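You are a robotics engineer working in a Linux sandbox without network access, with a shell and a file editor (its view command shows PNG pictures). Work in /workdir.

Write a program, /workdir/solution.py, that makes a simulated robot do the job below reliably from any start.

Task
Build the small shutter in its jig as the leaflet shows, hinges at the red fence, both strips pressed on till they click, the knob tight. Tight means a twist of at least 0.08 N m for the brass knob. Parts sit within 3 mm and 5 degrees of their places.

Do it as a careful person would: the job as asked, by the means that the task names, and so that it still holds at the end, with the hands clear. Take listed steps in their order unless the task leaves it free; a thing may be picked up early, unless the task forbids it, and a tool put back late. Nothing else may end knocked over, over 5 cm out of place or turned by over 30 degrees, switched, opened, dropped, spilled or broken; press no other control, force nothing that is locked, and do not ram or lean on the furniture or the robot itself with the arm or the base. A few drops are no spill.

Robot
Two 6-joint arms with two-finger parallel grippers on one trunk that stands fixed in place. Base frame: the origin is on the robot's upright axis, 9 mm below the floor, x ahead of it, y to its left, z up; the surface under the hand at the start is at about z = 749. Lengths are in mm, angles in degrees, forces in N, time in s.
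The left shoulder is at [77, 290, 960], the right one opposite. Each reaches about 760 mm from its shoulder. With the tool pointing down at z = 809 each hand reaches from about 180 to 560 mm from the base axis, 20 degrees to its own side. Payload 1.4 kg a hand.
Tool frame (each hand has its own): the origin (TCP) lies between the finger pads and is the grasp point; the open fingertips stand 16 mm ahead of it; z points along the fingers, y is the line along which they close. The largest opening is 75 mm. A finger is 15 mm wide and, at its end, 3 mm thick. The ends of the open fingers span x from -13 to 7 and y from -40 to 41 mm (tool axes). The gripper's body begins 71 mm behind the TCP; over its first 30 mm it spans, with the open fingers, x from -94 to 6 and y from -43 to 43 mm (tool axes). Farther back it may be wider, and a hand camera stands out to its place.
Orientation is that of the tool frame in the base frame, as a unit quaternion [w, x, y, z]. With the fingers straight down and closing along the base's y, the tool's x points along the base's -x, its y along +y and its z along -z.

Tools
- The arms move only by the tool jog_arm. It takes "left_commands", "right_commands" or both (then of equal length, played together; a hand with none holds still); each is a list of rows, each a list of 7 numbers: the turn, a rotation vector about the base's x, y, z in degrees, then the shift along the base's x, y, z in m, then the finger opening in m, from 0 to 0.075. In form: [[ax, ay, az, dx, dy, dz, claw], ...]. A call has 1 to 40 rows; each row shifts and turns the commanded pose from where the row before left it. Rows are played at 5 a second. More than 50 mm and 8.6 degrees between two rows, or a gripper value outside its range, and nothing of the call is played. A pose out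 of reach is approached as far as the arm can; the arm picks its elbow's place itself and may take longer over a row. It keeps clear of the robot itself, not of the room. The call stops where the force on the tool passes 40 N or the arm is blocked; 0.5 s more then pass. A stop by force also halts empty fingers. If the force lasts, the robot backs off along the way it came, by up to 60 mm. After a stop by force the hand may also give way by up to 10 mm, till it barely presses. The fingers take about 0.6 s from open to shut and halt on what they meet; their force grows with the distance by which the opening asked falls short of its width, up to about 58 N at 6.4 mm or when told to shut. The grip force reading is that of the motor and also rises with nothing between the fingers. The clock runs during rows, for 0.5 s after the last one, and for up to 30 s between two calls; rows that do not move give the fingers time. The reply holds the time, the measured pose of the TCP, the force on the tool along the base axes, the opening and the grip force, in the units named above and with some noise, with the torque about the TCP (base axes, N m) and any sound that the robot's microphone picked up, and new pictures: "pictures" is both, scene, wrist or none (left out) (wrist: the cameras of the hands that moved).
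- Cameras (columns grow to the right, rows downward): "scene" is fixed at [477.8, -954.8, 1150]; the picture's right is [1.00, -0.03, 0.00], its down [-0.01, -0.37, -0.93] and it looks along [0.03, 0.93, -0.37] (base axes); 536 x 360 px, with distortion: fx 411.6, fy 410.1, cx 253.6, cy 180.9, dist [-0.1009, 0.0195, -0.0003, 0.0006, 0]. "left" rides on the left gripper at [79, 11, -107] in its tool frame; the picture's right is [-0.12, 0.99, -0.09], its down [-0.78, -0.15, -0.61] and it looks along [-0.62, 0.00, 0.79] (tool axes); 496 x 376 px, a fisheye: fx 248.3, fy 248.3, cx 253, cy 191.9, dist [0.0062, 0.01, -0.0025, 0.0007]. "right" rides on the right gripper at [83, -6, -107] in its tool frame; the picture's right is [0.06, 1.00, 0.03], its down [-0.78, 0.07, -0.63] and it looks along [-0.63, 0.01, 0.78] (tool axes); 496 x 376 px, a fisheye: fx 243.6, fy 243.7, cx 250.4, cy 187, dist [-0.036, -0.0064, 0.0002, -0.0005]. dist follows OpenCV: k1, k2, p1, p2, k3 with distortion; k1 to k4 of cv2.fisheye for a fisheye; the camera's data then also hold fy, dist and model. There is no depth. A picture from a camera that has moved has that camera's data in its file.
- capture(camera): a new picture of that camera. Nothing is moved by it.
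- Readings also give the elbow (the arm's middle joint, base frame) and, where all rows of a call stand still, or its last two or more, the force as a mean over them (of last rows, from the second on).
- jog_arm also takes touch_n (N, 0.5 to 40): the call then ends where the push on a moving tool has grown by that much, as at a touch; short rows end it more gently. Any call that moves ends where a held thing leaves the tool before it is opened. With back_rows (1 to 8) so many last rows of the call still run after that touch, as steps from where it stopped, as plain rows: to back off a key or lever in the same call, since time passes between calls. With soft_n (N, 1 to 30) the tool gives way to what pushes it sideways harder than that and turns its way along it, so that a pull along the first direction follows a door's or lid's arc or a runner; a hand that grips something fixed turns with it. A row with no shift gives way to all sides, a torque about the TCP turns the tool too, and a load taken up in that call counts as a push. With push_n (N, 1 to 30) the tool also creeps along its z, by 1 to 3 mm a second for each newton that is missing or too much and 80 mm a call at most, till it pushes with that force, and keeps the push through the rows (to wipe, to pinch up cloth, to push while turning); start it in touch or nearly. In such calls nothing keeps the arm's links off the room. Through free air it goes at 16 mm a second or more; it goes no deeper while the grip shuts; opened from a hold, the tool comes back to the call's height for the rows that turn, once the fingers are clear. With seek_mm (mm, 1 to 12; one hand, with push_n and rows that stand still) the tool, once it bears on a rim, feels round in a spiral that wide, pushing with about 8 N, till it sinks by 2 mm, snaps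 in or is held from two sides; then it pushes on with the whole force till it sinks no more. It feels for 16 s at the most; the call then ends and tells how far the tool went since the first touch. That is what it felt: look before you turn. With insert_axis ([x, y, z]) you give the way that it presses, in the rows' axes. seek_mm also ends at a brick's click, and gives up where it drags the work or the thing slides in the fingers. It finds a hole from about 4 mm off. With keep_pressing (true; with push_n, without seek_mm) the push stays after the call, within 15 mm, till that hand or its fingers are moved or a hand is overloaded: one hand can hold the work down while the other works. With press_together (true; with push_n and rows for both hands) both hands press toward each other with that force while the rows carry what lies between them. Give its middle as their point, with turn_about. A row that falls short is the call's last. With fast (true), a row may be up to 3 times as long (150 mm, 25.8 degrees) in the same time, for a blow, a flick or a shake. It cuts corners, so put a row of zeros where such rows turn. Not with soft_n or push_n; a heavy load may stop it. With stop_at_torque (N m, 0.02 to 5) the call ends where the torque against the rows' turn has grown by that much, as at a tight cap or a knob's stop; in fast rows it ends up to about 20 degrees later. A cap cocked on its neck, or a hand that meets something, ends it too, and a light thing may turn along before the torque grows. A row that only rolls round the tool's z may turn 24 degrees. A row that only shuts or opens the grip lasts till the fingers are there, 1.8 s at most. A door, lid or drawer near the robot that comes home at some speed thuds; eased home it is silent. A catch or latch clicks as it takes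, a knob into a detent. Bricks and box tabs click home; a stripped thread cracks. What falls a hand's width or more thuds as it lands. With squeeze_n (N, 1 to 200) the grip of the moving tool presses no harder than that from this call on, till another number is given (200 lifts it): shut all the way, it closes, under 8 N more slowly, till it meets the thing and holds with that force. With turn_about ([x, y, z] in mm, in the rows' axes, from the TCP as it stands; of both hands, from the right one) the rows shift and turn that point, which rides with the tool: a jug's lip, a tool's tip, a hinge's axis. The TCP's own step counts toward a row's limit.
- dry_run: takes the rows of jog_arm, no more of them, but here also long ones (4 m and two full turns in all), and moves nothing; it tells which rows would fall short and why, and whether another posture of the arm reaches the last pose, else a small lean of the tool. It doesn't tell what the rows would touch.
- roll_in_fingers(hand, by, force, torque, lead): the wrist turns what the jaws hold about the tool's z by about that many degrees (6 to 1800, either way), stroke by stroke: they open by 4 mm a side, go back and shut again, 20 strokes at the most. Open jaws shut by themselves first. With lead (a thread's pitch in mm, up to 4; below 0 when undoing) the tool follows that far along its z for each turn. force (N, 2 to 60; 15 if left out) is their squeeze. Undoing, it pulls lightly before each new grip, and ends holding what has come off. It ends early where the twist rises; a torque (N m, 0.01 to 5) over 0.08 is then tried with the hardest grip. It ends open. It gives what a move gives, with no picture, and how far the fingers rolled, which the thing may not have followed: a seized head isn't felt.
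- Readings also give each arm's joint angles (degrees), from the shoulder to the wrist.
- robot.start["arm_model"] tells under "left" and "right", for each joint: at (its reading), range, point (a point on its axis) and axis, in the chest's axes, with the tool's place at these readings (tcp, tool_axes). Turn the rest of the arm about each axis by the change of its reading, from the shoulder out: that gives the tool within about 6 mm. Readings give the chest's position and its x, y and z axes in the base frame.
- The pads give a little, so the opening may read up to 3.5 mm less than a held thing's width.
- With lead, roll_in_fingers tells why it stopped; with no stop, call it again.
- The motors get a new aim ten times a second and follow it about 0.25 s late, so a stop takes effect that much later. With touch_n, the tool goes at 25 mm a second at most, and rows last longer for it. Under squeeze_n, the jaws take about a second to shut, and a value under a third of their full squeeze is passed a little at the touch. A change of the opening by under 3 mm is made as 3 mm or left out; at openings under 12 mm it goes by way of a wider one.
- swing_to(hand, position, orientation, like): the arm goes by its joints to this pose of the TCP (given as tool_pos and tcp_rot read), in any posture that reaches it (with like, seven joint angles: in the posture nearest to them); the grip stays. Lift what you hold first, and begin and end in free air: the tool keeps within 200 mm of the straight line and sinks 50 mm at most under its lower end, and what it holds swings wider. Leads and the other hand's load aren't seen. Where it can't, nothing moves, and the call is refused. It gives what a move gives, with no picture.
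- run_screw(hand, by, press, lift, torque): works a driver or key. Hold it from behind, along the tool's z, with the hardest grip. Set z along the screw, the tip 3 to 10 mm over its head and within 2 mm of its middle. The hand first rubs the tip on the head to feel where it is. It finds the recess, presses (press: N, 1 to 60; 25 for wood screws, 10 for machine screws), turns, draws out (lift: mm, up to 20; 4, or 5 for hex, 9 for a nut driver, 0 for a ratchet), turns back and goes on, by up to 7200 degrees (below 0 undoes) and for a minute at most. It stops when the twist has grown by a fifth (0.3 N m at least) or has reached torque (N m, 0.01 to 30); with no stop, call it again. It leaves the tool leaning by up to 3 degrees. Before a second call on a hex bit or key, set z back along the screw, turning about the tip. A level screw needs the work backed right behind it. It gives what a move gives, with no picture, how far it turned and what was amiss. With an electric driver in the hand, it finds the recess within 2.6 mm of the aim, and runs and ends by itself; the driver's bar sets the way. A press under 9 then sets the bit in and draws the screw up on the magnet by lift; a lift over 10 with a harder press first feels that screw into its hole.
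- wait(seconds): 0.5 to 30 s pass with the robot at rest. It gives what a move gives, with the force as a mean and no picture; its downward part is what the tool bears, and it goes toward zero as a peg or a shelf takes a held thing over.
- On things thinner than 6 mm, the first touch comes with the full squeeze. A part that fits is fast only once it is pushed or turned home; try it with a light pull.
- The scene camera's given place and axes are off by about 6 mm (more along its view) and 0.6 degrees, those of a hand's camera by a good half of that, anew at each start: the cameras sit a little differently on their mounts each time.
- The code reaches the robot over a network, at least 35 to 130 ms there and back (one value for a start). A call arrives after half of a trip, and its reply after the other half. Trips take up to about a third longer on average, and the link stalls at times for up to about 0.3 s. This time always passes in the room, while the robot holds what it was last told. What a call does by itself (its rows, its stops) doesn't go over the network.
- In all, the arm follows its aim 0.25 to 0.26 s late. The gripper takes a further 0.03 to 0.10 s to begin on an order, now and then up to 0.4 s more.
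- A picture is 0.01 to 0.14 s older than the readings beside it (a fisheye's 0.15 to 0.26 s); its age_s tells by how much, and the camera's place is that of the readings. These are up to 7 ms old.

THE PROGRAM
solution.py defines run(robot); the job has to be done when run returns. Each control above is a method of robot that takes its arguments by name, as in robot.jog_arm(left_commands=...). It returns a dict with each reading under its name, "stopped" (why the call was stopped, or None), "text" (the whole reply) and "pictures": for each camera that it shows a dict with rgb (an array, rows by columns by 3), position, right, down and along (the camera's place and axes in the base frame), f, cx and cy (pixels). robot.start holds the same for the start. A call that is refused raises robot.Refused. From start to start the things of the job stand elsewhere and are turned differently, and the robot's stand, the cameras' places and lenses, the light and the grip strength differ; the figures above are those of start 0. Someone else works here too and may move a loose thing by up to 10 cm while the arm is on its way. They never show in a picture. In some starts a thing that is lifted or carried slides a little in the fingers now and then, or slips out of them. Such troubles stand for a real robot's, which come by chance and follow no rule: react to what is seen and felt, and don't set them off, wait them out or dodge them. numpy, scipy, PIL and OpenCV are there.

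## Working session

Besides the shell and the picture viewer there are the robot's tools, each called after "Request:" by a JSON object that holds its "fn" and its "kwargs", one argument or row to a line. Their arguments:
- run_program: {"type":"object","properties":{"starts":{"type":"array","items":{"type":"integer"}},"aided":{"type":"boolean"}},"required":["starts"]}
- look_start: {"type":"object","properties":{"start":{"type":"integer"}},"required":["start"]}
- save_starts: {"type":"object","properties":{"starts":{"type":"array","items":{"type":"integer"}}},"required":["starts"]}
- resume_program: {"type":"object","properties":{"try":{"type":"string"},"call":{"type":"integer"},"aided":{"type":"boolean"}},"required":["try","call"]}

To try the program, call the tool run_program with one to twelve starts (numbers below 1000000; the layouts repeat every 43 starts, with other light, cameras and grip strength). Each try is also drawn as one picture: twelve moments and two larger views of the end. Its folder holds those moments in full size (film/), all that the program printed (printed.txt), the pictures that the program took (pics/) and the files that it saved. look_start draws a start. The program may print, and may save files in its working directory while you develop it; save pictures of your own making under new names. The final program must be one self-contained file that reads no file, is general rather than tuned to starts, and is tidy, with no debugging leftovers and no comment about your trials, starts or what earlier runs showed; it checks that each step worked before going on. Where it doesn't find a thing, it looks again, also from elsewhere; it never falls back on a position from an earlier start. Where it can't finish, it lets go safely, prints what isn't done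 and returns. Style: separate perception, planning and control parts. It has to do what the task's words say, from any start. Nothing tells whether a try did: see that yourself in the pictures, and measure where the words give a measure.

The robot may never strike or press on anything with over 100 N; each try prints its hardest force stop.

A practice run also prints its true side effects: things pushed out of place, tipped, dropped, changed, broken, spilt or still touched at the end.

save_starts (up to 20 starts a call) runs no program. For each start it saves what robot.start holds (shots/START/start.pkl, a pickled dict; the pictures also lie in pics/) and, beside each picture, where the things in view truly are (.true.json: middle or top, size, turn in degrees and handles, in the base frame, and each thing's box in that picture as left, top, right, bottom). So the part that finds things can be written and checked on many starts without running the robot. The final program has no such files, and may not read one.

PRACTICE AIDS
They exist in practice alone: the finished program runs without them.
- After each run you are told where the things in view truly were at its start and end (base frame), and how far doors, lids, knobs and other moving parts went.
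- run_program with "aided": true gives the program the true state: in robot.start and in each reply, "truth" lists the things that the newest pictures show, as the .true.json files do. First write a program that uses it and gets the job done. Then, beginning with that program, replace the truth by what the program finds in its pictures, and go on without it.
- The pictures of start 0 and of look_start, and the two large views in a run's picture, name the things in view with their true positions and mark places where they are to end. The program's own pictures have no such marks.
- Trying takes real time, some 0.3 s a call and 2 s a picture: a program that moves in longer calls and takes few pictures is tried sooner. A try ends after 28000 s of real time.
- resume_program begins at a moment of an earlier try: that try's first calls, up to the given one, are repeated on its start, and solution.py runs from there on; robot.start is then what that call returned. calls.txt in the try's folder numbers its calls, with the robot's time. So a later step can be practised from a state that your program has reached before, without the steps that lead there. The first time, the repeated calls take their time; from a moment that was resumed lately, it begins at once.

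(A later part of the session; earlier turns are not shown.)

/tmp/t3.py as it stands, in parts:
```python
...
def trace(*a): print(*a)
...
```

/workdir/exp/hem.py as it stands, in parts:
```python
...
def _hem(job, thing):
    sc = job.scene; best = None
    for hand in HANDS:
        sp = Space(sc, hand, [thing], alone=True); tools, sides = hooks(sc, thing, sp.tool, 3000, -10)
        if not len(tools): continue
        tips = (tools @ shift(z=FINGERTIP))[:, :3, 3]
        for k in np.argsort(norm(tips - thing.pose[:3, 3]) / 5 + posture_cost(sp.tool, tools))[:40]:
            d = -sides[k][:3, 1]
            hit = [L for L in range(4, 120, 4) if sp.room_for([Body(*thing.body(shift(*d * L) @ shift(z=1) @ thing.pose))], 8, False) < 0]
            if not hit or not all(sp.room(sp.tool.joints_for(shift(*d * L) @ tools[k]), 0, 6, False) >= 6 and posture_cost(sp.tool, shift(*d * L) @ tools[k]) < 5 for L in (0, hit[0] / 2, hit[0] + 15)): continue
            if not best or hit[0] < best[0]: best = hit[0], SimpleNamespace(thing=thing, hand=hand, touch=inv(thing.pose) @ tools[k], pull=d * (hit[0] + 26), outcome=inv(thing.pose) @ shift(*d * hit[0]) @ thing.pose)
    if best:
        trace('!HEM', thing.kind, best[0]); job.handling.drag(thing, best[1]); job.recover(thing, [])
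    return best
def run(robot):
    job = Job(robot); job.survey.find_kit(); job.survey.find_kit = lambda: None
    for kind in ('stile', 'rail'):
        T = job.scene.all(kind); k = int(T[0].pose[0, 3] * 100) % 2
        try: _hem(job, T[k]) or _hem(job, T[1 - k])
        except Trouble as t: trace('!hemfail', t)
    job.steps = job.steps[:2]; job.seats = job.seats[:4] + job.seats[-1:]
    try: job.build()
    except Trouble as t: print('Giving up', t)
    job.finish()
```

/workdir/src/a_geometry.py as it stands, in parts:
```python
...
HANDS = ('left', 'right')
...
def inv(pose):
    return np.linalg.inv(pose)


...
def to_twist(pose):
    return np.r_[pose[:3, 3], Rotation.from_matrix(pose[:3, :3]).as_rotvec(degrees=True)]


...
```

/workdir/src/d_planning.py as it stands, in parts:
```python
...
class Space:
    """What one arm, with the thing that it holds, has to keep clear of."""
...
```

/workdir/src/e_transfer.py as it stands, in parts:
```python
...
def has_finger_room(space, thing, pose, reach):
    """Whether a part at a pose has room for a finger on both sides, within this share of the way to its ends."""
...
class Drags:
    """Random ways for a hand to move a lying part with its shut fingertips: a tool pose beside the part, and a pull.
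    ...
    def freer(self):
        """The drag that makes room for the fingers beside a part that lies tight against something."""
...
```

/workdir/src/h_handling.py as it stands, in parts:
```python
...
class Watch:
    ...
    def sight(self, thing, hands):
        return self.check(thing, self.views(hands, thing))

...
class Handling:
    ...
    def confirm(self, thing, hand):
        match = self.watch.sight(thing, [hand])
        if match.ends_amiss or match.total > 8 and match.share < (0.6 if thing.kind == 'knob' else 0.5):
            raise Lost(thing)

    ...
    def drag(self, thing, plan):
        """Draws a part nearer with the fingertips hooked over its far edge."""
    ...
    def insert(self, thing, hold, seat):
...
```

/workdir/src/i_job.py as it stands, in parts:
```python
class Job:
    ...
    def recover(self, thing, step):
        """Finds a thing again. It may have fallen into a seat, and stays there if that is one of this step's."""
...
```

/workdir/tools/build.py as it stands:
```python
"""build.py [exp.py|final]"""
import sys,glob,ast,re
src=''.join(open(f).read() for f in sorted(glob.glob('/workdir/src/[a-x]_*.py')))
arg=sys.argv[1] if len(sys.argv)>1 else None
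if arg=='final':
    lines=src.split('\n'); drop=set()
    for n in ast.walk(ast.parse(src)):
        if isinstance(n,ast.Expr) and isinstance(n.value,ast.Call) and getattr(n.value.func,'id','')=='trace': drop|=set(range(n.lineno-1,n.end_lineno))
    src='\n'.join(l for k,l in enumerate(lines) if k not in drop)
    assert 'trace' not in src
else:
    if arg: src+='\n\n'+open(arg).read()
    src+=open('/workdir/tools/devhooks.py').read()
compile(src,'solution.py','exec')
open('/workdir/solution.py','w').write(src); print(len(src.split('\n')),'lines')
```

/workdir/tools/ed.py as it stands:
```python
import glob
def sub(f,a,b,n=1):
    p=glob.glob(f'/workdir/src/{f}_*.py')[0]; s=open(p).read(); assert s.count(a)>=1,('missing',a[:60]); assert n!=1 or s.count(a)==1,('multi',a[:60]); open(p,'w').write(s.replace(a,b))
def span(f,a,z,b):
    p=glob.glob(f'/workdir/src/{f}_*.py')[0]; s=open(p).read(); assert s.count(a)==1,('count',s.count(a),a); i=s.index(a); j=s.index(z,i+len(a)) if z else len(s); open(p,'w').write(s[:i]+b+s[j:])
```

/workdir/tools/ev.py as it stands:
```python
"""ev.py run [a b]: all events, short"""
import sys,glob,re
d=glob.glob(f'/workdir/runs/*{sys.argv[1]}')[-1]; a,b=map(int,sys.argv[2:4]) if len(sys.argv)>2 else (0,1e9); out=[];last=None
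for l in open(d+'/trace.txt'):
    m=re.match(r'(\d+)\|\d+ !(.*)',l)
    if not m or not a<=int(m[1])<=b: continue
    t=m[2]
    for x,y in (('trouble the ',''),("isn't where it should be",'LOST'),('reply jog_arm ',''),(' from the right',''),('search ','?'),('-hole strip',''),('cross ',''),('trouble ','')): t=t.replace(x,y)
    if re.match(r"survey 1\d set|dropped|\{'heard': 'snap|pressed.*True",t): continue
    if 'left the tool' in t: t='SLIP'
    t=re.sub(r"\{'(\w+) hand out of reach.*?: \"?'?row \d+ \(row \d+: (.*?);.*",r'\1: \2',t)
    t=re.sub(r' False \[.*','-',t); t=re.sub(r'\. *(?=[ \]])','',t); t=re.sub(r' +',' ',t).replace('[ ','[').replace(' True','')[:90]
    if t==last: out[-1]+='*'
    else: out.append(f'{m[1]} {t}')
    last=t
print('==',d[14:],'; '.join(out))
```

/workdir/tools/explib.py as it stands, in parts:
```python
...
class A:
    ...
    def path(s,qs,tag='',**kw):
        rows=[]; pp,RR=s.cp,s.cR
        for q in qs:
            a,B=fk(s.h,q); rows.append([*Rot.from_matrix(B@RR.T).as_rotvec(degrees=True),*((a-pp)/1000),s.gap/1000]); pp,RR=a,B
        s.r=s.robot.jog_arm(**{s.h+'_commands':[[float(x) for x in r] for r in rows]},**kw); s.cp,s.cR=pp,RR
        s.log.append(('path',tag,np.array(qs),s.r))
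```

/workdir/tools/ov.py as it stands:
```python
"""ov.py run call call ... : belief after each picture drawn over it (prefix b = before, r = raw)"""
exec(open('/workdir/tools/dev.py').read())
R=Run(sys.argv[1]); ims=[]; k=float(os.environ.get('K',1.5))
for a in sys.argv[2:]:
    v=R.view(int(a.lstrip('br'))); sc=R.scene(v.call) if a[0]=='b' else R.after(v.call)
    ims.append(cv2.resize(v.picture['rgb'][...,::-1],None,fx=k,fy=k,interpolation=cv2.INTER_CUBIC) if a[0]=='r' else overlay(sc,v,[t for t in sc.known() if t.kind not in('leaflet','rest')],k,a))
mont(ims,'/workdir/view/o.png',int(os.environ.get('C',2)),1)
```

Request:
{"fn": "run_program", "kwargs": {
  "starts": [38,5,14,16,18,28,31,36],
  "aided": true
}}

```text
start 38: the program ran to its end; ended at 520 s after 218 calls; force stops 0; side effects: none; picture: runs/045_start38/film.png
truly, at the start (base frame, mm): hinged stile middle [473.0, -184.0, 754.0], turned -179.0 degrees; studded stile middle [511.0, -267.0, 759.0], turned 11.0 degrees; cross rail middle [561.0, 457.0, 744.0], turned 94.0 degrees; cross rail middle [670.0, 337.0, 744.0], turned -61.0 degrees; louver slat middle [363.0, 492.0, 756.0], turned -101.0 degrees; louver slat middle [357.0, 463.0, 756.0], turned -101.0 degrees; louver slat middle [351.0, 434.0, 756.0], turned -101.0 degrees; louver slat middle [346.0, 405.0, 756.0], turned -101.0 degrees; louver slat middle [340.0, 376.0, 756.0], turned -101.0 degrees; louver slat middle [334.0, 346.0, 756.0], turned -101.0 degrees; louver slat middle [329.0, 317.0, 756.0], turned -101.0 degrees; louver slat middle [323.0, 288.0, 756.0], turned -101.0 degrees; two-hole strip middle [596.0, -324.0, 752.0], turned 17.0 degrees; three-hole strip middle [612.0, -383.0, 752.0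], turned -168.0 degrees; brass knob middle [579.0, -127.0, 749.0], turned -75.0 degrees; slat rack middle [343.0, 390.0, 745.0], turned -101.0 degrees
truly, at the end (base frame, mm): hinged stile middle [505.0, 24.0, 764.0], turned -84.0 degrees; studded stile middle [342.0, 7.0, 769.0], turned -84.0 degrees; cross rail middle [408.0, 150.0, 767.0], turned 96.0 degrees; cross rail middle [437.0, -121.0, 767.0], turned -84.0 degrees; louver slat middle [363.0, 492.0, 756.0], turned -101.0 degrees; louver slat middle [357.0, 463.0, 756.0], turned -101.0 degrees; louver slat middle [351.0, 434.0, 756.0], turned -101.0 degrees; louver slat middle [346.0, 405.0, 756.0], turned -101.0 degrees; louver slat middle [340.0, 376.0, 756.0], turned -101.0 degrees; louver slat middle [334.0, 346.0, 756.0], turned -101.0 degrees; louver slat middle [329.0, 317.0, 756.0], turned -101.0 degrees; louver slat middle [323.0, 288.0, 756.0], turned -101.0 degrees; two-hole strip middle [596.0, -324.0, 752.0], turned 17.0 degrees; three-hole strip middle [612.0, -383.0, 752.0], turned -168.0 degrees; brass knob middle [578.0, -119.0, 749.0], turned -73.0 degrees; slat rack middle [343.0, 390.0, 745.0], turned -101.0 degrees
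Not done: knob.
calls 218 pics 79 cpu 61

start 5: the program ran to its end; ended at 505 s after 216 calls; force stops 0; side effects: none; picture: runs/045_start5/film.png
truly, at the start (base frame, mm): hinged stile middle [419.0, -162.0, 754.0], turned 0.0 degrees; studded stile middle [518.0, -247.0, 759.0], turned -12.0 degrees; cross rail middle [459.0, 393.0, 744.0], turned 155.0 degrees; cross rail middle [614.0, 462.0, 744.0], turned 39.0 degrees; louver slat middle [302.0, 498.0, 756.0], turned -88.0 degrees; louver slat middle [303.0, 467.0, 756.0], turned -88.0 degrees; louver slat middle [304.0, 436.0, 756.0], turned -88.0 degrees; louver slat middle [305.0, 405.0, 756.0], turned -88.0 degrees; louver slat middle [306.0, 374.0, 756.0], turned -88.0 degrees; louver slat middle [307.0, 343.0, 756.0], turned -88.0 degrees; louver slat middle [308.0, 312.0, 756.0], turned -88.0 degrees; louver slat middle [299.0, 281.0, 756.0], turned -88.0 degrees; two-hole strip middle [418.0, -392.0, 753.0], turned 179.0 degrees; three-hole strip middle [428.0, -321.0, 753.0], turned 177.0 degrees; brass knob middle [526.0, 141.0, 749.0], turned 171.0 degrees; slat rack middle [306.0, 390.0, 744.0], turned -88.0 degrees
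truly, at the end (base frame, mm): hinged stile middle [466.0, 54.0, 764.0], turned -87.0 degrees; studded stile middle [294.0, 45.0, 769.0], turned -87.0 degrees; cross rail middle [371.0, 192.0, 768.0], turned 93.0 degrees; cross rail middle [387.0, -93.0, 768.0], turned 93.0 degrees; louver slat middle [307.0, 481.0, 756.0], turned -94.0 degrees; louver slat middle [305.0, 451.0, 756.0], turned -94.0 degrees; louver slat middle [304.0, 420.0, 756.0], turned -94.0 degrees; louver slat middle [302.0, 389.0, 756.0], turned -94.0 degrees; louver slat middle [293.0, 358.0, 756.0], turned -93.0 degrees; louver slat middle [280.0, 328.0, 756.0], turned -93.0 degrees; louver slat middle [288.0, 295.0, 756.0], turned -94.0 degrees; louver slat middle [284.0, 265.0, 756.0], turned -94.0 degrees; two-hole strip middle [418.0, -392.0, 753.0], turned 179.0 degrees; three-hole strip middle [428.0, -321.0, 753.0], turned 177.0 degrees; brass knob middle [526.0, 141.0, 749.0], turned 171.0 degrees; slat rack middle [301.0, 373.0, 744.0], turned -94.0 degrees
truly, parts that move: left front window handle turns from 0 (shut) to 90 (open) degrees: 0 at the start, 0 to 0 on the way, 0 at the end
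Not done: knob.
calls 216 pics 79 cpu 74

start 14: the program ran to its end; ended at 621 s after 262 calls; force stops 0; side effects: none; picture: runs/045_start14/film.png
truly, at the start (base frame, mm): hinged stile middle [599.0, -163.0, 761.0], turned 1.0 degrees; studded stile middle [578.0, -282.0, 766.0], turned 4.0 degrees; cross rail middle [493.0, 333.0, 751.0], turned 22.0 degrees; cross rail middle [620.0, 424.0, 751.0], turned -36.0 degrees; louver slat middle [324.0, 421.0, 763.0], turned -70.0 degrees; louver slat middle [334.0, 393.0, 763.0], turned -70.0 degrees; louver slat middle [344.0, 366.0, 763.0], turned -70.0 degrees; louver slat middle [354.0, 338.0, 763.0], turned -70.0 degrees; louver slat middle [364.0, 310.0, 763.0], turned -70.0 degrees; louver slat middle [374.0, 283.0, 763.0], turned -70.0 degrees; louver slat middle [383.0, 255.0, 763.0], turned -70.0 degrees; louver slat middle [393.0, 227.0, 763.0], turned -70.0 degrees; two-hole strip middle [613.0, -430.0, 760.0], turned 3.0 degrees; three-hole strip middle [600.0, -367.0, 760.0], turned -2.0 degrees; brass knob middle [681.0, 48.0, 756.0], turned 104.0 degrees; slat rack middle [359.0, 324.0, 751.0], turned -70.0 degrees
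truly, at the end (base frame, mm): hinged stile middle [574.0, 68.0, 770.0], turned -78.0 degrees; studded stile middle [415.0, 35.0, 775.0], turned -78.0 degrees; cross rail middle [464.0, 183.0, 773.0], turned 102.0 degrees; cross rail middle [521.0, -81.0, 773.0], turned -78.0 degrees; louver slat middle [324.0, 421.0, 763.0], turned -70.0 degrees; louver slat middle [334.0, 393.0, 763.0], turned -70.0 degrees; louver slat middle [344.0, 366.0, 763.0], turned -70.0 degrees; louver slat middle [354.0, 338.0, 763.0], turned -70.0 degrees; louver slat middle [364.0, 310.0, 763.0], turned -70.0 degrees; louver slat middle [374.0, 283.0, 763.0], turned -70.0 degrees; louver slat middle [383.0, 255.0, 763.0], turned -70.0 degrees; louver slat middle [393.0, 227.0, 763.0], turned -70.0 degrees; two-hole strip middle [613.0, -430.0, 760.0], turned 3.0 degrees; three-hole strip middle [600.0, -367.0, 760.0], turned -2.0 degrees; brass knob middle [500.0, 277.0, 756.0], turned 66.0 degrees; slat rack middle [359.0, 324.0, 751.0], turned -70.0 degrees
Not done: knob.
calls 262 pics 94 cpu 79

start 16: the program ran to its end; ended at 461 s after 200 calls; force stops 0; side effects: none; picture: runs/045_start16/film.png
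truly, at the start (base frame, mm): hinged stile middle [435.0, -230.0, 755.0], turned -164.0 degrees; studded stile middle [393.0, -153.0, 760.0], turned -160.0 degrees; cross rail middle [395.0, 381.0, 745.0], turned 19.0 degrees; cross rail middle [556.0, 395.0, 745.0], turned -54.0 degrees; louver slat middle [238.0, 495.0, 757.0], turned -81.0 degrees; louver slat middle [243.0, 466.0, 757.0], turned -81.0 degrees; louver slat middle [247.0, 438.0, 757.0], turned -81.0 degrees; louver slat middle [252.0, 409.0, 757.0], turned -81.0 degrees; louver slat middle [256.0, 381.0, 757.0], turned -81.0 degrees; louver slat middle [261.0, 352.0, 757.0], turned -81.0 degrees; louver slat middle [266.0, 323.0, 757.0], turned -81.0 degrees; louver slat middle [270.0, 295.0, 757.0], turned -81.0 degrees; two-hole strip middle [542.0, -365.0, 755.0], turned -160.0 degrees; three-hole strip middle [514.0, -296.0, 755.0], turned -154.0 degrees; brass knob middle [472.0, 175.0, 750.0], turned 121.0 degrees; slat rack middle [254.0, 395.0, 746.0], turned -81.0 degrees
truly, at the end (base frame, mm): hinged stile middle [443.0, 79.0, 764.0], turned -77.0 degrees; studded stile middle [287.0, 42.0, 769.0], turned -77.0 degrees; cross rail middle [332.0, 190.0, 768.0], turned -77.0 degrees; cross rail middle [396.0, -70.0, 768.0], turned -77.0 degrees; louver slat middle [238.0, 495.0, 757.0], turned -81.0 degrees; louver slat middle [243.0, 466.0, 757.0], turned -81.0 degrees; louver slat middle [247.0, 438.0, 757.0], turned -81.0 degrees; louver slat middle [252.0, 409.0, 757.0], turned -81.0 degrees; louver slat middle [256.0, 381.0, 757.0], turned -81.0 degrees; louver slat middle [261.0, 352.0, 757.0], turned -81.0 degrees; louver slat middle [266.0, 323.0, 757.0], turned -81.0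 degrees; louver slat middle [270.0, 295.0, 757.0], turned -81.0 degrees; two-hole strip middle [545.0, -370.0, 755.0], turned -159.0 degrees; three-hole strip middle [516.0, -302.0, 755.0], turned -152.0 degrees; brass knob middle [472.0, 175.0, 750.0], turned 121.0 degrees; slat rack middle [254.0, 395.0, 746.0], turned -81.0 degrees
Not done: knob.
calls 200 pics 76 cpu 70

start 18: the program ran to its end; ended at 577 s after 234 calls; force stops 0; side effects: none; picture: runs/045_start18/film.png
truly, at the start (base frame, mm): hinged stile middle [305.0, -634.0, 766.0], turned 7.0 degrees; studded stile middle [292.0, -385.0, 771.0], turned 178.0 degrees; cross rail middle [466.0, 132.0, 756.0], turned -12.0 degrees; cross rail middle [652.0, 158.0, 756.0], turned -96.0 degrees; louver slat middle [394.0, 303.0, 768.0], turned -111.0 degrees; louver slat middle [371.0, 280.0, 768.0], turned -111.0 degrees; louver slat middle [373.0, 247.0, 768.0], turned -111.0 degrees; louver slat middle [362.0, 219.0, 768.0], turned -111.0 degrees; louver slat middle [352.0, 190.0, 768.0], turned -111.0 degrees; louver slat middle [341.0, 162.0, 768.0], turned -111.0 degrees; louver slat middle [330.0, 134.0, 768.0], turned -111.0 degrees; louver slat middle [320.0, 106.0, 768.0], turned -111.0 degrees; two-hole strip middle [346.0, -477.0, 765.0], turned -13.0 degrees; three-hole strip middle [339.0, -536.0, 765.0], turned 165.0 degrees; brass knob middle [472.0, -335.0, 762.0], turned -1.0 degrees; slat rack middle [357.0, 204.0, 757.0], turned -111.0 degrees
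truly, at the end (base frame, mm): hinged stile middle [452.0, -137.0, 776.0], turned -102.0 degrees; studded stile middle [289.0, -104.0, 781.0], turned -101.0 degrees; cross rail middle [397.0, 15.0, 779.0], turned -101.0 degrees; cross rail middle [341.0, -257.0, 779.0], turned -101.0 degrees; louver slat middle [394.0, 303.0, 768.0], turned -111.0 degrees; louver slat middle [371.0, 280.0, 768.0], turned -111.0 degrees; louver slat middle [373.0, 247.0, 768.0], turned -111.0 degrees; louver slat middle [362.0, 219.0, 768.0], turned -111.0 degrees; louver slat middle [352.0, 190.0, 768.0], turned -111.0 degrees; louver slat middle [341.0, 162.0, 768.0], turned -111.0 degrees; louver slat middle [330.0, 134.0, 768.0], turned -111.0 degrees; louver slat middle [320.0, 106.0, 768.0], turned -111.0 degrees; two-hole strip middle [344.0, -473.0, 765.0], turned -11.0 degrees; three-hole strip middle [338.0, -526.0, 765.0], turned 171.0 degrees; brass knob middle [472.0, -335.0, 762.0], turned -1.0 degrees; strip rest middle [343.0, -499.0, 755.0], turned -92.0 degrees
Not done: knob.
calls 234 pics 84 cpu 82

start 28: the program ran to its end; ended at 774 s after 325 calls; force stops 0; side effects: none; picture: runs/045_start28/film.png
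truly, at the start (base frame, mm): hinged stile middle [539.0, -247.0, 751.0], turned 11.0 degrees; studded stile middle [574.0, -136.0, 756.0], turned 14.0 degrees; cross rail middle [556.0, 369.0, 741.0], turned 11.0 degrees; cross rail middle [786.0, 334.0, 741.0], turned -52.0 degrees; louver slat middle [378.0, 494.0, 753.0], turned -74.0 degrees; louver slat middle [386.0, 466.0, 753.0], turned -74.0 degrees; louver slat middle [395.0, 438.0, 753.0], turned -74.0 degrees; louver slat middle [403.0, 410.0, 753.0], turned -74.0 degrees; louver slat middle [406.0, 380.0, 753.0], turned -73.0 degrees; louver slat middle [420.0, 353.0, 753.0], turned -74.0 degrees; louver slat middle [428.0, 325.0, 753.0], turned -74.0 degrees; louver slat middle [436.0, 297.0, 753.0], turned -74.0 degrees; two-hole strip middle [632.0, -364.0, 750.0], turned 9.0 degrees; three-hole strip middle [629.0, -301.0, 750.0], turned 6.0 degrees; brass knob middle [658.0, -42.0, 746.0], turned -112.0 degrees; slat rack middle [407.0, 396.0, 742.0], turned -74.0 degrees
truly, at the end (base frame, mm): hinged stile middle [585.0, 71.0, 761.0], turned -86.0 degrees; studded stile middle [423.0, 60.0, 765.0], turned -86.0 degrees; cross rail middle [492.0, 201.0, 764.0], turned -86.0 degrees; cross rail middle [513.0, -71.0, 764.0], turned -86.0 degrees; louver slat middle [378.0, 494.0, 753.0], turned -74.0 degrees; louver slat middle [386.0, 466.0, 753.0], turned -74.0 degrees; louver slat middle [395.0, 438.0, 753.0], turned -74.0 degrees; louver slat middle [403.0, 410.0, 753.0], turned -74.0 degrees; louver slat middle [406.0, 380.0, 753.0], turned -73.0 degrees; louver slat middle [420.0, 353.0, 753.0], turned -74.0 degrees; louver slat middle [428.0, 325.0, 753.0], turned -74.0 degrees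; louver slat middle [436.0, 297.0, 753.0], turned -74.0 degrees; two-hole strip middle [632.0, -364.0, 750.0], turned 9.0 degrees; three-hole strip middle [629.0, -301.0, 750.0], turned 6.0 degrees; brass knob middle [344.0, 193.0, 746.0], turned -87.0 degrees; slat rack middle [407.0, 396.0, 742.0], turned -74.0 degrees
Not done: knob.
calls 325 pics 118 cpu 108

start 31: the program ran to its end; ended at 650 s after 260 calls; force stops 0; side effects: none; picture: runs/045_start31/film.png
truly, at the start (base frame, mm): hinged stile middle [388.0, -248.0, 762.0], turned -14.0 degrees; studded stile middle [347.0, -329.0, 767.0], turned -180.0 degrees; cross rail middle [435.0, 326.0, 752.0], turned 179.0 degrees; cross rail middle [584.0, 350.0, 752.0], turned -37.0 degrees; louver slat middle [329.0, 377.0, 764.0], turned -90.0 degrees; louver slat middle [329.0, 348.0, 764.0], turned -90.0 degrees; louver slat middle [329.0, 319.0, 764.0], turned -90.0 degrees; louver slat middle [329.0, 290.0, 764.0], turned -90.0 degrees; louver slat middle [329.0, 260.0, 764.0], turned -90.0 degrees; louver slat middle [330.0, 231.0, 764.0], turned -90.0 degrees; louver slat middle [330.0, 202.0, 764.0], turned -90.0 degrees; louver slat middle [330.0, 173.0, 764.0], turned -90.0 degrees; two-hole strip middle [366.0, -490.0, 762.0], turned 155.0 degrees; three-hole strip middle [391.0, -427.0, 762.0], turned 155.0 degrees; brass knob middle [552.0, -78.0, 758.0], turned -48.0 degrees; slat rack middle [329.0, 275.0, 753.0], turned -90.0 degrees
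truly, at the end (base frame, mm): hinged stile middle [461.0, -48.0, 772.0], turned -91.0 degrees; studded stile middle [300.0, -44.0, 777.0], turned -91.0 degrees; cross rail middle [377.0, -181.0, 775.0], turned -91.0 degrees; cross rail middle [381.0, 88.0, 775.0], turned -91.0 degrees; louver slat middle [295.0, 375.0, 764.0], turned -89.0 degrees; louver slat middle [291.0, 346.0, 764.0], turned -89.0 degrees; louver slat middle [270.0, 318.0, 764.0], turned -93.0 degrees; louver slat middle [262.0, 290.0, 763.0], turned -93.0 degrees; louver slat middle [256.0, 261.0, 763.0], turned -93.0 degrees; louver slat middle [250.0, 232.0, 762.0], turned -93.0 degrees; louver slat middle [329.0, 202.0, 764.0], turned -89.0 degrees; louver slat middle [330.0, 173.0, 764.0], turned -89.0 degrees; two-hole strip middle [367.0, -494.0, 762.0], turned 156.0 degrees; three-hole strip middle [390.0, -434.0, 762.0], turned 159.0 degrees; brass knob middle [320.0, -542.0, 758.0], turned 167.0 degrees; strip rest middle [382.0, -461.0, 752.0], turned -114.0 degrees
Not done: knob.
calls 260 pics 95 cpu 116

start 36: the program ran to its end; ended at 578 s after 248 calls; force stops 0; side effects: none; picture: runs/045_start36/film.png
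truly, at the start (base frame, mm): hinged stile middle [489.0, -337.0, 765.0], turned -178.0 degrees; studded stile middle [491.0, -255.0, 770.0], turned -169.0 degrees; cross rail middle [596.0, 351.0, 755.0], turned -26.0 degrees; cross rail middle [709.0, 214.0, 755.0], turned -94.0 degrees; louver slat middle [458.0, 441.0, 768.0], turned -92.0 degrees; louver slat middle [457.0, 411.0, 768.0], turned -92.0 degrees; louver slat middle [456.0, 381.0, 768.0], turned -92.0 degrees; louver slat middle [455.0, 352.0, 768.0], turned -92.0 degrees; louver slat middle [454.0, 322.0, 768.0], turned -92.0 degrees; louver slat middle [453.0, 292.0, 768.0], turned -92.0 degrees; louver slat middle [453.0, 262.0, 768.0], turned -92.0 degrees; louver slat middle [452.0, 232.0, 768.0], turned -92.0 degrees; two-hole strip middle [502.0, -481.0, 763.0], turned 171.0 degrees; three-hole strip middle [492.0, -419.0, 763.0], turned 170.0 degrees; brass knob middle [636.0, -164.0, 761.0], turned -34.0 degrees; slat rack middle [455.0, 337.0, 756.0], turned -92.0 degrees
truly, at the end (base frame, mm): hinged stile middle [594.0, -40.0, 775.0], turned -93.0 degrees; studded stile middle [428.0, -31.0, 780.0], turned -93.0 degrees; cross rail middle [502.0, -173.0, 778.0], turned 87.0 degrees; cross rail middle [517.0, 103.0, 778.0], turned -93.0 degrees; louver slat middle [457.0, 411.0, 768.0], turned -92.0 degrees; louver slat middle [456.0, 381.0, 768.0], turned -92.0 degrees; louver slat middle [455.0, 352.0, 768.0], turned -92.0 degrees; louver slat middle [454.0, 322.0, 768.0], turned -92.0 degrees; louver slat middle [453.0, 292.0, 768.0], turned -92.0 degrees; louver slat middle [453.0, 262.0, 768.0], turned -92.0 degrees; louver slat middle [452.0, 232.0, 768.0], turned -92.0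 degrees; two-hole strip middle [501.0, -484.0, 763.0], turned 169.0 degrees; three-hole strip middle [493.0, -430.0, 763.0], turned 174.0 degrees; brass knob middle [353.0, -527.0, 761.0], turned -6.0 degrees; slat rack middle [455.0, 337.0, 756.0], turned -92.0 degrees; strip rest middle [497.0, -455.0, 754.0], turned -85.0 degrees
Not done: knob.
calls 248 pics 90 cpu 78
```

```bash
cd /workdir && for s in 38 5 14 16 18 28 31 36; do python3 tools/ev.py 045_start$s | sed -E 's/\?[a-z -]+ [0-9]+ \[[^]]*\] \[[^]]*\]; //g; s/(dragged \[[^]]*\]) \[[^]]*\] \[[^;]*;/\1;/g'; done
```

```text
== 045_start38 28 HEM hinged stile 12; 37 dragged [0.5 38 -0]; 46 52 52 neighbour knob [0 0 80 54]; 52 HEM rail 92; 61 dragged [-53.6 105.12 -0]; 70 76 76 neighbour rail [425 389 253 246]
== 045_start5 28 HEM studded stile 20; 36 dragged [8.73 45.16 -0]; 45 51 51 neighbour hinged stile [848 789 428 403]; 51 HEM rail 32; 59 dragged [-53.15 23.22 -0]; 68 74 74 neighbour rack [615 486 44 43]
== 045_start14 28 HEM studded stile 40; 33 hemfail the studded stile LOST; 33 HEM rail 48; 41 dragged [68.18 28.76 -0]; 50 56 56 neighbour rail [369 339 27 12]; 211 rail LOST; 219 225 ?rail 7 [632 453 753] [-0 -0 1]
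== 045_start16 28 HEM hinged stile 44; 36 dragged [17.33 -67.82 -0]; 45 51 51 neighbour three [543 529 210 209]; 51 neighbour rest [170 118 11 6]; 51 HEM rail 52; 59 dragged [74.64 22.63 -0]; 68 74 74 neighbour rail [517 486 265 254]
== 045_start18 28 HEM hinged stile 20; 36 dragged [-4.91 45.74 -0]; 45 51 51 neighbour three [650 648 213 212]; 51 neighbour rest [400 169 37 7]; 51 HEM rail 64; 59 dragged [87.61 -20.61 -0]; 68 74 74 neighbour rail [441 382 168 167]; 82 drawn out studded stile 0.00 63.60
== 045_start28 28 HEM studded stile 20; 36 dragged [-11.15 44.63 -0]; 45 51 55 knob LOST; 64 70 74 knob LOST; 83 89 187 studded stile didn't go in; 248 dragged [-26.6 22.5 -0]; 257 263 270 dragged [-48.56 54.4 -0]; 279 285 ?rail 7 [723 407 741] [0 0.01 -1]
== 045_start31 28 HEM studded stile 8; 36 dragged [0.16 -34 -0]; 45 51 51 neighbour three [675 653 234 232]; 51 neighbour rest [547 307 53 21]; 51 HEM rail 20; 59 dragged [-45.99 0.9 -0]; 68 74 ?rail 7-; 80 86 86 neighbour rack [506 395 49 34]
== 045_start36 28 HEM hinged stile 24; 36 dragged [2.98 -49.91 -0]; 45 51 51 neighbour three [646 640 224 223]; 51 neighbour rest [227 108 56 13]; 51 HEM rail 52; 59 dragged [71.02 -32.26 -0]; 69 75 75 neighbour rail [471 442 287 271]
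```

```bash
cd /workdir && awk -F'|' '($1>=51 && $1<=56)||($1>=70 && $1<=75)||($1>=89 && $1<=100)' runs/045_start28/trace.txt | grep -v "guess\|through" | cut -c1-150; awk -F'|' '($1>=28 && $1<=34)||($1>=208 && $1<=212)' runs/045_start14/trace.txt | grep  "sight\|fixed\|trouble" | cut -c1-150; rm -f view/o.png; C=3 K=1 python3 tools/ov.py 045_start28 55 74 93
```

```text
51|124 !search studded stile 7 True [ 579. -114.  749.] [-0. -0.  1.]
51|124 move knob 9.81 False right right False False
53|142 fixed right 119/240
53|142 sight knob [ 0.  0. 19. 16.] [-0.33  0.26  0.02 -0.    0.   -0.  ]
53|142 sight knob [ 0.  0. 19. 16.] [-0.74  2.77  0.01  0.    0.   -0.04]
54|146 settle right 63.00 [-1.73 -0.64 -1.13] 0.18
55|146 fixed right 45/71
55|146 sight knob [0. 0. 9. 4.] [ 0. -0.  0. -0. -0.  0.]
55|146 sight knob [0. 0. 9. 7.] [ 1.31  2.33  0.01  0.   -0.   -0.01]
55|146 !trouble the knob isn't where it should be
70|180 !search knob 7 True [667. -44. 747.] [-0.  0.  1.]
70|180 move knob 9.82 False right right False False
72|187 fixed right 143/247
72|187 sight knob [ 0.  0. 25. 23.] [ 0.15  0.2   0.01  0.    0.   -0.  ]
72|187 sight knob [ 0.  0. 25. 23.] [ 0.12  1.    0.    0.    0.   -0.06]
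73|191 settle right 64.00 [-1.92  1.27 -3.39] 0.16
74|191 fixed right 53/99
74|191 sight knob [ 0.  0. 12.  7.] [-0.25 -0.06  0.02  0.   -0.    0.  ]
74|191 sight knob [ 0.  0. 12.  8.] [-0.52 -0.04 -0.02 -0.    0.   -0.03]
74|191 !trouble the knob isn't where it should be
89|217 !search knob 7 True [668. -43. 746.] [-0. -0.  1.]
89|217 move knob 9.77 False right right False False
91|223 fixed right 147/245
91|223 sight knob [ 0.  0. 31. 24.] [ 0.05  0.88 -0.01 -0.    0.   -0.  ]
91|223 sight knob [ 0.  0. 31. 25.] [ 0.99  1.66  0.01  0.    0.   -0.06]
92|227 settle right 64.00 [-1.36 -0.28 -3.66] 0.38
93|227 fixed right 49/98
93|227 sight knob [ 0.  0. 10.  9.] [-0.01 -0.18  0.02  0.   -0.    0.  ]
93|227 sight knob [ 0.  0. 10.  9.] [-0.65 -0.65  0.03  0.    0.    0.02]
94|230 settle right 62.00 [-1.62 -0.06 -3.28] 0.17
95|233 settle right 62.00 [-0.61 -0.24 -0.58] -0.00
96|236 down 2.33 [-5.25 -2.92 -2.33  0.19 -0.38 -0.03]
97|237 gripped 25.10 26.07 [-4.99 -3.15 -2.33  0.2  -0.35 -0.11]
98|239 move knob 5.14 True right right False False
100|245 fixed right 136/189
100|245 sight knob [ 0.  0. 21. 17.] [-0.63 -0.75  0.72 -0.22  0.12  0.03]
100|245 sight knob [ 0.  0. 21. 16.] [-0.75 -0.79  0.88 -0.36  0.6   0.05]
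31|77 fixed right 0/0
31|77 sight studded stile [227. 115.  71.  59.] [ 0.17  0.08 -0.02 -0.05 -0.01  0.01]
31|77 sight studded stile [227. 115.  71.  59.] [ 0.24  0.34 -0.03 -0.07 -0.01  0.02]
33|81 fixed right 0/0
33|81 sight studded stile [208.  85.  74.  47.] [ 0.41 -0.84 -0.02  0.05 -0.03 -0.03]
33|81 sight studded stile [212. 125.  66.  23.] [-6.06 -1.26 -0.07  0.05 -0.08  0.24]
211|491 fixed left 0/0 0/0 0/0 0/0
211|491 sight cross rail [8. 3. 3. 0.] [ 0. -0. -0. -0. -0. -0.]
211|491 sight cross rail [8. 2. 3. 0.] [ 0. -0. -0. -0. -0. -0.]
211|491 !trouble the cross rail isn't where it should be
```

View /workdir/view/o.png

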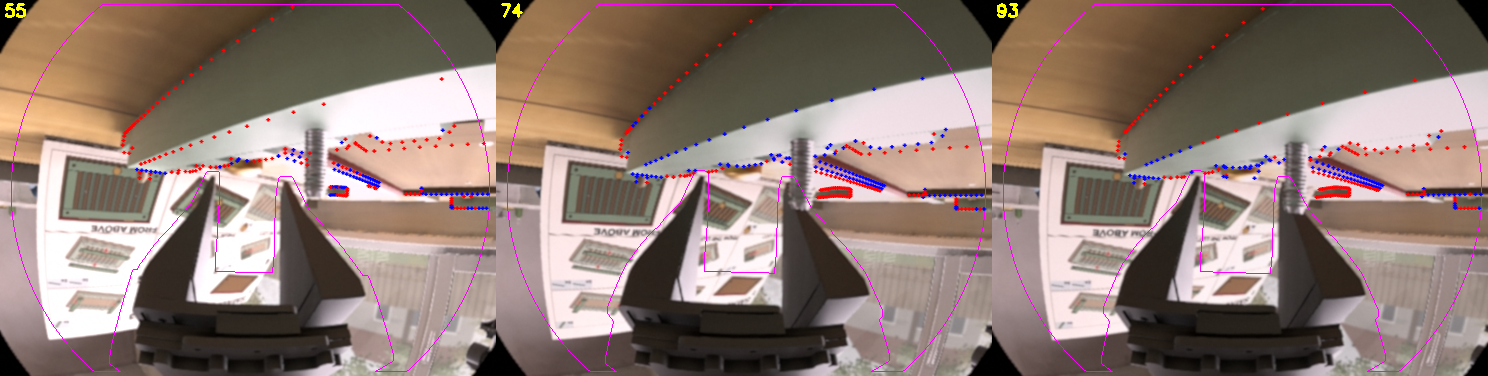

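```bash
cd /workdir && cat > /tmp/e.py <<'E'
import sys; sys.path.insert(0,'tools')
from ed import *
sub('h',"""        match = self.watch.sight(thing, [hand])
        if match.ends_amiss or match.total > 8 and match.share < (0.6 if thing.kind == 'knob' else 0.5):
""","""        match, share = self.watch.sight(thing, [hand]), 0.6 if thing.kind == 'knob' else 0.5
        if match.ends_amiss or match.total > 8 and match.seen < share * match.total - 1.5:
""")
s=open('exp/hem.py').read()
s=s.replace("job.recover(thing, [])\n    return best","""job.recover(thing, [])
        sp = [Space(sc, h, [thing], alone=True) for h in HANDS]
        trace('!room', [has_finger_room(sp[0], thing, thing.pose, r) for r in (.15, .5, .75)])
        plans = [p for p in [Drags(sc, thing, s, 5000, -10).freer() for s in sp] if p]
        if plans:
            p = min(plans, key=lambda p: p.cost); was = thing.pose; job.handling.drag(thing, p); job.recover(thing, [])
            trace('!FREED', to_twist(p.outcome)[[0, 1, 5]].round(), (inv(was) @ thing.pose)[:2, 3].round(), np.degrees((inv(was) @ thing.pose)[1, 0]).round(), [has_finger_room(Space(sc, 'left', [thing], alone=True), thing, thing.pose, r) * 1 for r in (.15, .5, .75)])
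        else: trace('!NOPLAN')
    return best""")
s=s[:s.index("    job.steps = job.steps[:2]")]
open('exp/hem2.py','w').write(s)
E
python3 /tmp/e.py; python3 tools/build.py exp/hem2.py
```

```text
3070 lines
```

Request:
{"fn": "run_program", "kwargs": {
  "starts": [38,5,16,36],
  "aided": true
}}

```text
start 38: the program ran to its end; ended at 311 s after 119 calls; force stops 0; side effects: none; picture: runs/046_start38/film.png
truly, at the start (base frame, mm): hinged stile middle [473.0, -184.0, 754.0], turned -179.0 degrees; studded stile middle [511.0, -267.0, 759.0], turned 11.0 degrees; cross rail middle [561.0, 457.0, 744.0], turned 94.0 degrees; cross rail middle [670.0, 337.0, 744.0], turned -61.0 degrees; louver slat middle [363.0, 492.0, 756.0], turned -101.0 degrees; louver slat middle [357.0, 463.0, 756.0], turned -101.0 degrees; louver slat middle [351.0, 434.0, 756.0], turned -101.0 degrees; louver slat middle [346.0, 405.0, 756.0], turned -101.0 degrees; louver slat middle [340.0, 376.0, 756.0], turned -101.0 degrees; louver slat middle [334.0, 346.0, 756.0], turned -101.0 degrees; louver slat middle [329.0, 317.0, 756.0], turned -101.0 degrees; louver slat middle [323.0, 288.0, 756.0], turned -101.0 degrees; two-hole strip middle [596.0, -324.0, 752.0], turned 17.0 degrees; three-hole strip middle [612.0, -383.0, 752.0], turned -168.0 degrees; brass knob middle [579.0, -127.0, 749.0], turned -75.0 degrees; slat rack middle [343.0, 390.0, 745.0], turned -101.0 degrees
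truly, at the end (base frame, mm): hinged stile middle [374.0, -197.0, 754.0], turned 179.0 degrees; studded stile middle [511.0, -267.0, 759.0], turned 11.0 degrees; cross rail middle [570.0, 348.0, 744.0], turned 103.0 degrees; cross rail middle [672.0, 332.0, 744.0], turned -62.0 degrees; louver slat middle [363.0, 492.0, 756.0], turned -101.0 degrees; louver slat middle [357.0, 463.0, 756.0], turned -101.0 degrees; louver slat middle [351.0, 434.0, 756.0], turned -101.0 degrees; louver slat middle [346.0, 405.0, 756.0], turned -101.0 degrees; louver slat middle [340.0, 376.0, 756.0], turned -101.0 degrees; louver slat middle [334.0, 346.0, 756.0], turned -101.0 degrees; louver slat middle [329.0, 317.0, 756.0], turned -101.0 degrees; louver slat middle [323.0, 288.0, 756.0], turned -101.0 degrees; two-hole strip middle [596.0, -324.0, 752.0], turned 17.0 degrees; three-hole strip middle [612.0, -383.0, 752.0], turned -168.0 degrees; brass knob middle [578.0, -122.0, 749.0], turned -73.0 degrees; shutter leaflet middle [747.0, 19.0, 871.0], turned -81.0 degrees
truly, parts that move: left front window handle turns from 0 (shut) to 90 (open) degrees: 0 at the start, 0 to 0 on the way, 0 at the end
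calls 119 pics 50 cpu 78

start 5: the program ran to its end; ended at 288 s after 118 calls; force stops 0; side effects: none; picture: runs/046_start5/film.png
truly, at the start (base frame, mm): hinged stile middle [419.0, -162.0, 754.0], turned 0.0 degrees; studded stile middle [518.0, -247.0, 759.0], turned -12.0 degrees; cross rail middle [459.0, 393.0, 744.0], turned 155.0 degrees; cross rail middle [614.0, 462.0, 744.0], turned 39.0 degrees; louver slat middle [302.0, 498.0, 756.0], turned -88.0 degrees; louver slat middle [303.0, 467.0, 756.0], turned -88.0 degrees; louver slat middle [304.0, 436.0, 756.0], turned -88.0 degrees; louver slat middle [305.0, 405.0, 756.0], turned -88.0 degrees; louver slat middle [306.0, 374.0, 756.0], turned -88.0 degrees; louver slat middle [307.0, 343.0, 756.0], turned -88.0 degrees; louver slat middle [308.0, 312.0, 756.0], turned -88.0 degrees; louver slat middle [299.0, 281.0, 756.0], turned -88.0 degrees; two-hole strip middle [418.0, -392.0, 753.0], turned 179.0 degrees; three-hole strip middle [428.0, -321.0, 753.0], turned 177.0 degrees; brass knob middle [526.0, 141.0, 749.0], turned 171.0 degrees; slat rack middle [306.0, 390.0, 744.0], turned -88.0 degrees
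truly, at the end (base frame, mm): hinged stile middle [419.0, -162.0, 754.0], turned 0.0 degrees; studded stile middle [525.0, -215.0, 759.0], turned -2.0 degrees; cross rail middle [407.0, 409.0, 744.0], turned 162.0 degrees; cross rail middle [614.0, 462.0, 744.0], turned 39.0 degrees; louver slat middle [302.0, 498.0, 756.0], turned -88.0 degrees; louver slat middle [303.0, 467.0, 756.0], turned -88.0 degrees; louver slat middle [304.0, 436.0, 756.0], turned -88.0 degrees; louver slat middle [303.0, 405.0, 756.0], turned -88.0 degrees; louver slat middle [295.0, 374.0, 756.0], turned -87.0 degrees; louver slat middle [288.0, 342.0, 756.0], turned -87.0 degrees; louver slat middle [295.0, 312.0, 756.0], turned -89.0 degrees; louver slat middle [299.0, 281.0, 756.0], turned -88.0 degrees; two-hole strip middle [418.0, -392.0, 753.0], turned 179.0 degrees; three-hole strip middle [428.0, -321.0, 753.0], turned 177.0 degrees; brass knob middle [526.0, 141.0, 749.0], turned 171.0 degrees; strip rest middle [422.0, -342.0, 742.0], turned -90.0 degrees
truly, parts that move: left front window handle turns from 0 (shut) to 90 (open) degrees: 0 at the start, 0 to 0 on the way, 0 at the end
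calls 118 pics 50 cpu 82

start 16: the program ran to its end; ended at 275 s after 118 calls; force stops 0; side effects: none; picture: runs/046_start16/film.png
truly, at the start (base frame, mm): hinged stile middle [435.0, -230.0, 755.0], turned -164.0 degrees; studded stile middle [393.0, -153.0, 760.0], turned -160.0 degrees; cross rail middle [395.0, 381.0, 745.0], turned 19.0 degrees; cross rail middle [556.0, 395.0, 745.0], turned -54.0 degrees; louver slat middle [238.0, 495.0, 757.0], turned -81.0 degrees; louver slat middle [243.0, 466.0, 757.0], turned -81.0 degrees; louver slat middle [247.0, 438.0, 757.0], turned -81.0 degrees; louver slat middle [252.0, 409.0, 757.0], turned -81.0 degrees; louver slat middle [256.0, 381.0, 757.0], turned -81.0 degrees; louver slat middle [261.0, 352.0, 757.0], turned -81.0 degrees; louver slat middle [266.0, 323.0, 757.0], turned -81.0 degrees; louver slat middle [270.0, 295.0, 757.0], turned -81.0 degrees; two-hole strip middle [542.0, -365.0, 755.0], turned -160.0 degrees; three-hole strip middle [514.0, -296.0, 755.0], turned -154.0 degrees; brass knob middle [472.0, 175.0, 750.0], turned 121.0 degrees; slat rack middle [254.0, 395.0, 746.0], turned -81.0 degrees
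truly, at the end (base frame, mm): hinged stile middle [435.0, -230.0, 755.0], turned -164.0 degrees; studded stile middle [397.0, -151.0, 760.0], turned -150.0 degrees; cross rail middle [442.0, 397.0, 745.0], turned 5.0 degrees; cross rail middle [574.0, 401.0, 745.0], turned -52.0 degrees; louver slat middle [238.0, 495.0, 757.0], turned -81.0 degrees; louver slat middle [243.0, 466.0, 757.0], turned -81.0 degrees; louver slat middle [247.0, 438.0, 757.0], turned -81.0 degrees; louver slat middle [252.0, 409.0, 757.0], turned -81.0 degrees; louver slat middle [256.0, 381.0, 757.0], turned -81.0 degrees; louver slat middle [261.0, 352.0, 757.0], turned -81.0 degrees; louver slat middle [266.0, 323.0, 757.0], turned -81.0 degrees; louver slat middle [270.0, 295.0, 757.0], turned -81.0 degrees; two-hole strip middle [542.0, -365.0, 755.0], turned -160.0 degrees; three-hole strip middle [514.0, -296.0, 755.0], turned -154.0 degrees; brass knob middle [472.0, 175.0, 750.0], turned 121.0 degrees; slat rack middle [254.0, 395.0, 746.0], turned -81.0 degrees
calls 118 pics 50 cpu 71

start 36: the program ran to its end; ended at 356 s after 123 calls; force stops 0; side effects: none; picture: runs/046_start36/film.png
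truly, at the start (base frame, mm): hinged stile middle [489.0, -337.0, 765.0], turned -178.0 degrees; studded stile middle [491.0, -255.0, 770.0], turned -169.0 degrees; cross rail middle [596.0, 351.0, 755.0], turned -26.0 degrees; cross rail middle [709.0, 214.0, 755.0], turned -94.0 degrees; louver slat middle [458.0, 441.0, 768.0], turned -92.0 degrees; louver slat middle [457.0, 411.0, 768.0], turned -92.0 degrees; louver slat middle [456.0, 381.0, 768.0], turned -92.0 degrees; louver slat middle [455.0, 352.0, 768.0], turned -92.0 degrees; louver slat middle [454.0, 322.0, 768.0], turned -92.0 degrees; louver slat middle [453.0, 292.0, 768.0], turned -92.0 degrees; louver slat middle [453.0, 262.0, 768.0], turned -92.0 degrees; louver slat middle [452.0, 232.0, 768.0], turned -92.0 degrees; two-hole strip middle [502.0, -481.0, 763.0], turned 171.0 degrees; three-hole strip middle [492.0, -419.0, 763.0], turned 170.0 degrees; brass knob middle [636.0, -164.0, 761.0], turned -34.0 degrees; slat rack middle [455.0, 337.0, 756.0], turned -92.0 degrees
truly, at the end (base frame, mm): hinged stile middle [488.0, -373.0, 765.0], turned -172.0 degrees; studded stile middle [491.0, -255.0, 770.0], turned -169.0 degrees; cross rail middle [596.0, 351.0, 755.0], turned -26.0 degrees; cross rail middle [694.0, 231.0, 755.0], turned -111.0 degrees; louver slat middle [458.0, 441.0, 768.0], turned -92.0 degrees; louver slat middle [457.0, 411.0, 768.0], turned -92.0 degrees; louver slat middle [456.0, 381.0, 768.0], turned -92.0 degrees; louver slat middle [455.0, 352.0, 768.0], turned -92.0 degrees; louver slat middle [454.0, 322.0, 768.0], turned -92.0 degrees; louver slat middle [453.0, 292.0, 768.0], turned -92.0 degrees; louver slat middle [453.0, 262.0, 768.0], turned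 -92.0 degrees; louver slat middle [452.0, 232.0, 768.0], turned -92.0 degrees; two-hole strip middle [501.0, -484.0, 763.0], turned 170.0 degrees; three-hole strip middle [493.0, -434.0, 763.0], turned 178.0 degrees; brass knob middle [636.0, -164.0, 761.0], turned -34.0 degrees; slat rack middle [455.0, 337.0, 756.0], turned -92.0 degrees
calls 123 pics 50 cpu 111
```

```bash
cd /workdir && for s in 38 5 16 36; do echo == $s; grep "!HEM\|!room\|FREED\|NOPLAN\|hemfail\|crash\| drag " runs/046_start$s/trace.txt | cut -c1-170; done
```

```text
== 38
28|54 !HEM hinged stile 12
51|118 !room [False, False, False]
51|118 drag left [-64.29  51.12  87.24  12.99   6.84  58.06] -33.34 47.72 6.45
51|118 drag right [ 20.46  61.7   67.29  13.43  11.62 -19.69] 22.52 109.76 -9.82
74|200 !FREED [ 99.  13. -10.] [99. 18.] -7.00 [1, 1, 1]
74|200 !HEM cross rail 100
97|256 !room [True, True, True]
97|256 drag left [-2.88 56.16 72.85 36.3   3.3  48.83] 7.05 28.67 -6.41
97|256 drag right [ 56.58  80.8   43.92  -3.02 -14.99 -79.95] -21.55 19.15 2.58
119|311 !FREED [-0. 26. -6.] [ 0. 21.] -5.00 [1, 1, 1]
== 5
28|48 !HEM studded stile 20
51|124 !room [False, True, True]
51|124 drag left [-67.65  64.62  60.05  22.99 -13.04  28.89] -1.10 18.31 0.15
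51|124 drag right [  5.4   60.51  66.27  29.87 -11.89  57.76] 0.48 18.62 -4.33
73|178 !FREED [ -2. -12.  -4.] [  0. -12.] -4.00 [1, 1, 1]
73|178 !HEM cross rail 32
96|234 !room [False, True, True]
96|234 drag left [ 32.92  39.87 102.48  30.09  -1.93 -24.33] -25.94 20.44 -5.61
118|288 !FREED [-11. -11.  -6.] [ -3. -11.] -5.00 [1, 1, 1]
== 16
28|48 !HEM studded stile 24
51|122 !room [False, False, True]
51|122 drag left [-60.17  44.91  89.9   24.26   6.04  11.87] 11.04 50.25 12.33
51|122 drag right [ 31.18  25.64 125.18  31.45  -4.18  79.22] 7.10 62.59 15.71
73|178 !FREED [-11.  35.  16.] [-6. 36.] 16.00 [1, 1, 1]
73|178 !HEM cross rail 52
96|230 !room [True, True, True]
96|230 drag left [ 15.16  47.81  88.36  33.6   -1.92 -47.92] 7.18 19.36 -3.74
118|275 !FREED [-0. 18. -4.] [ 0. 21.] -5.00 [1, 1, 1]
== 36
28|46 !HEM hinged stile 24
51|120 !room [True, True, True]
51|120 drag right [-10.45  48.38  82.88  24.44   7.34   7.92] 13.14 21.44 3.87
73|185 !FREED [  7. -17.   4.] [  2. -14.] 3.00 [1, 1, 1]
73|185 !HEM cross rail 56
98|272 !room [True, True, True]
98|272 drag left [-15.67  71.56  50.04  14.58  17.1   86.83] 22.54 116.49 -4.60
123|355 !FREED [-42. 108.  -5.] [-16.  91.] 19.00 [1, 1, 1]
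```

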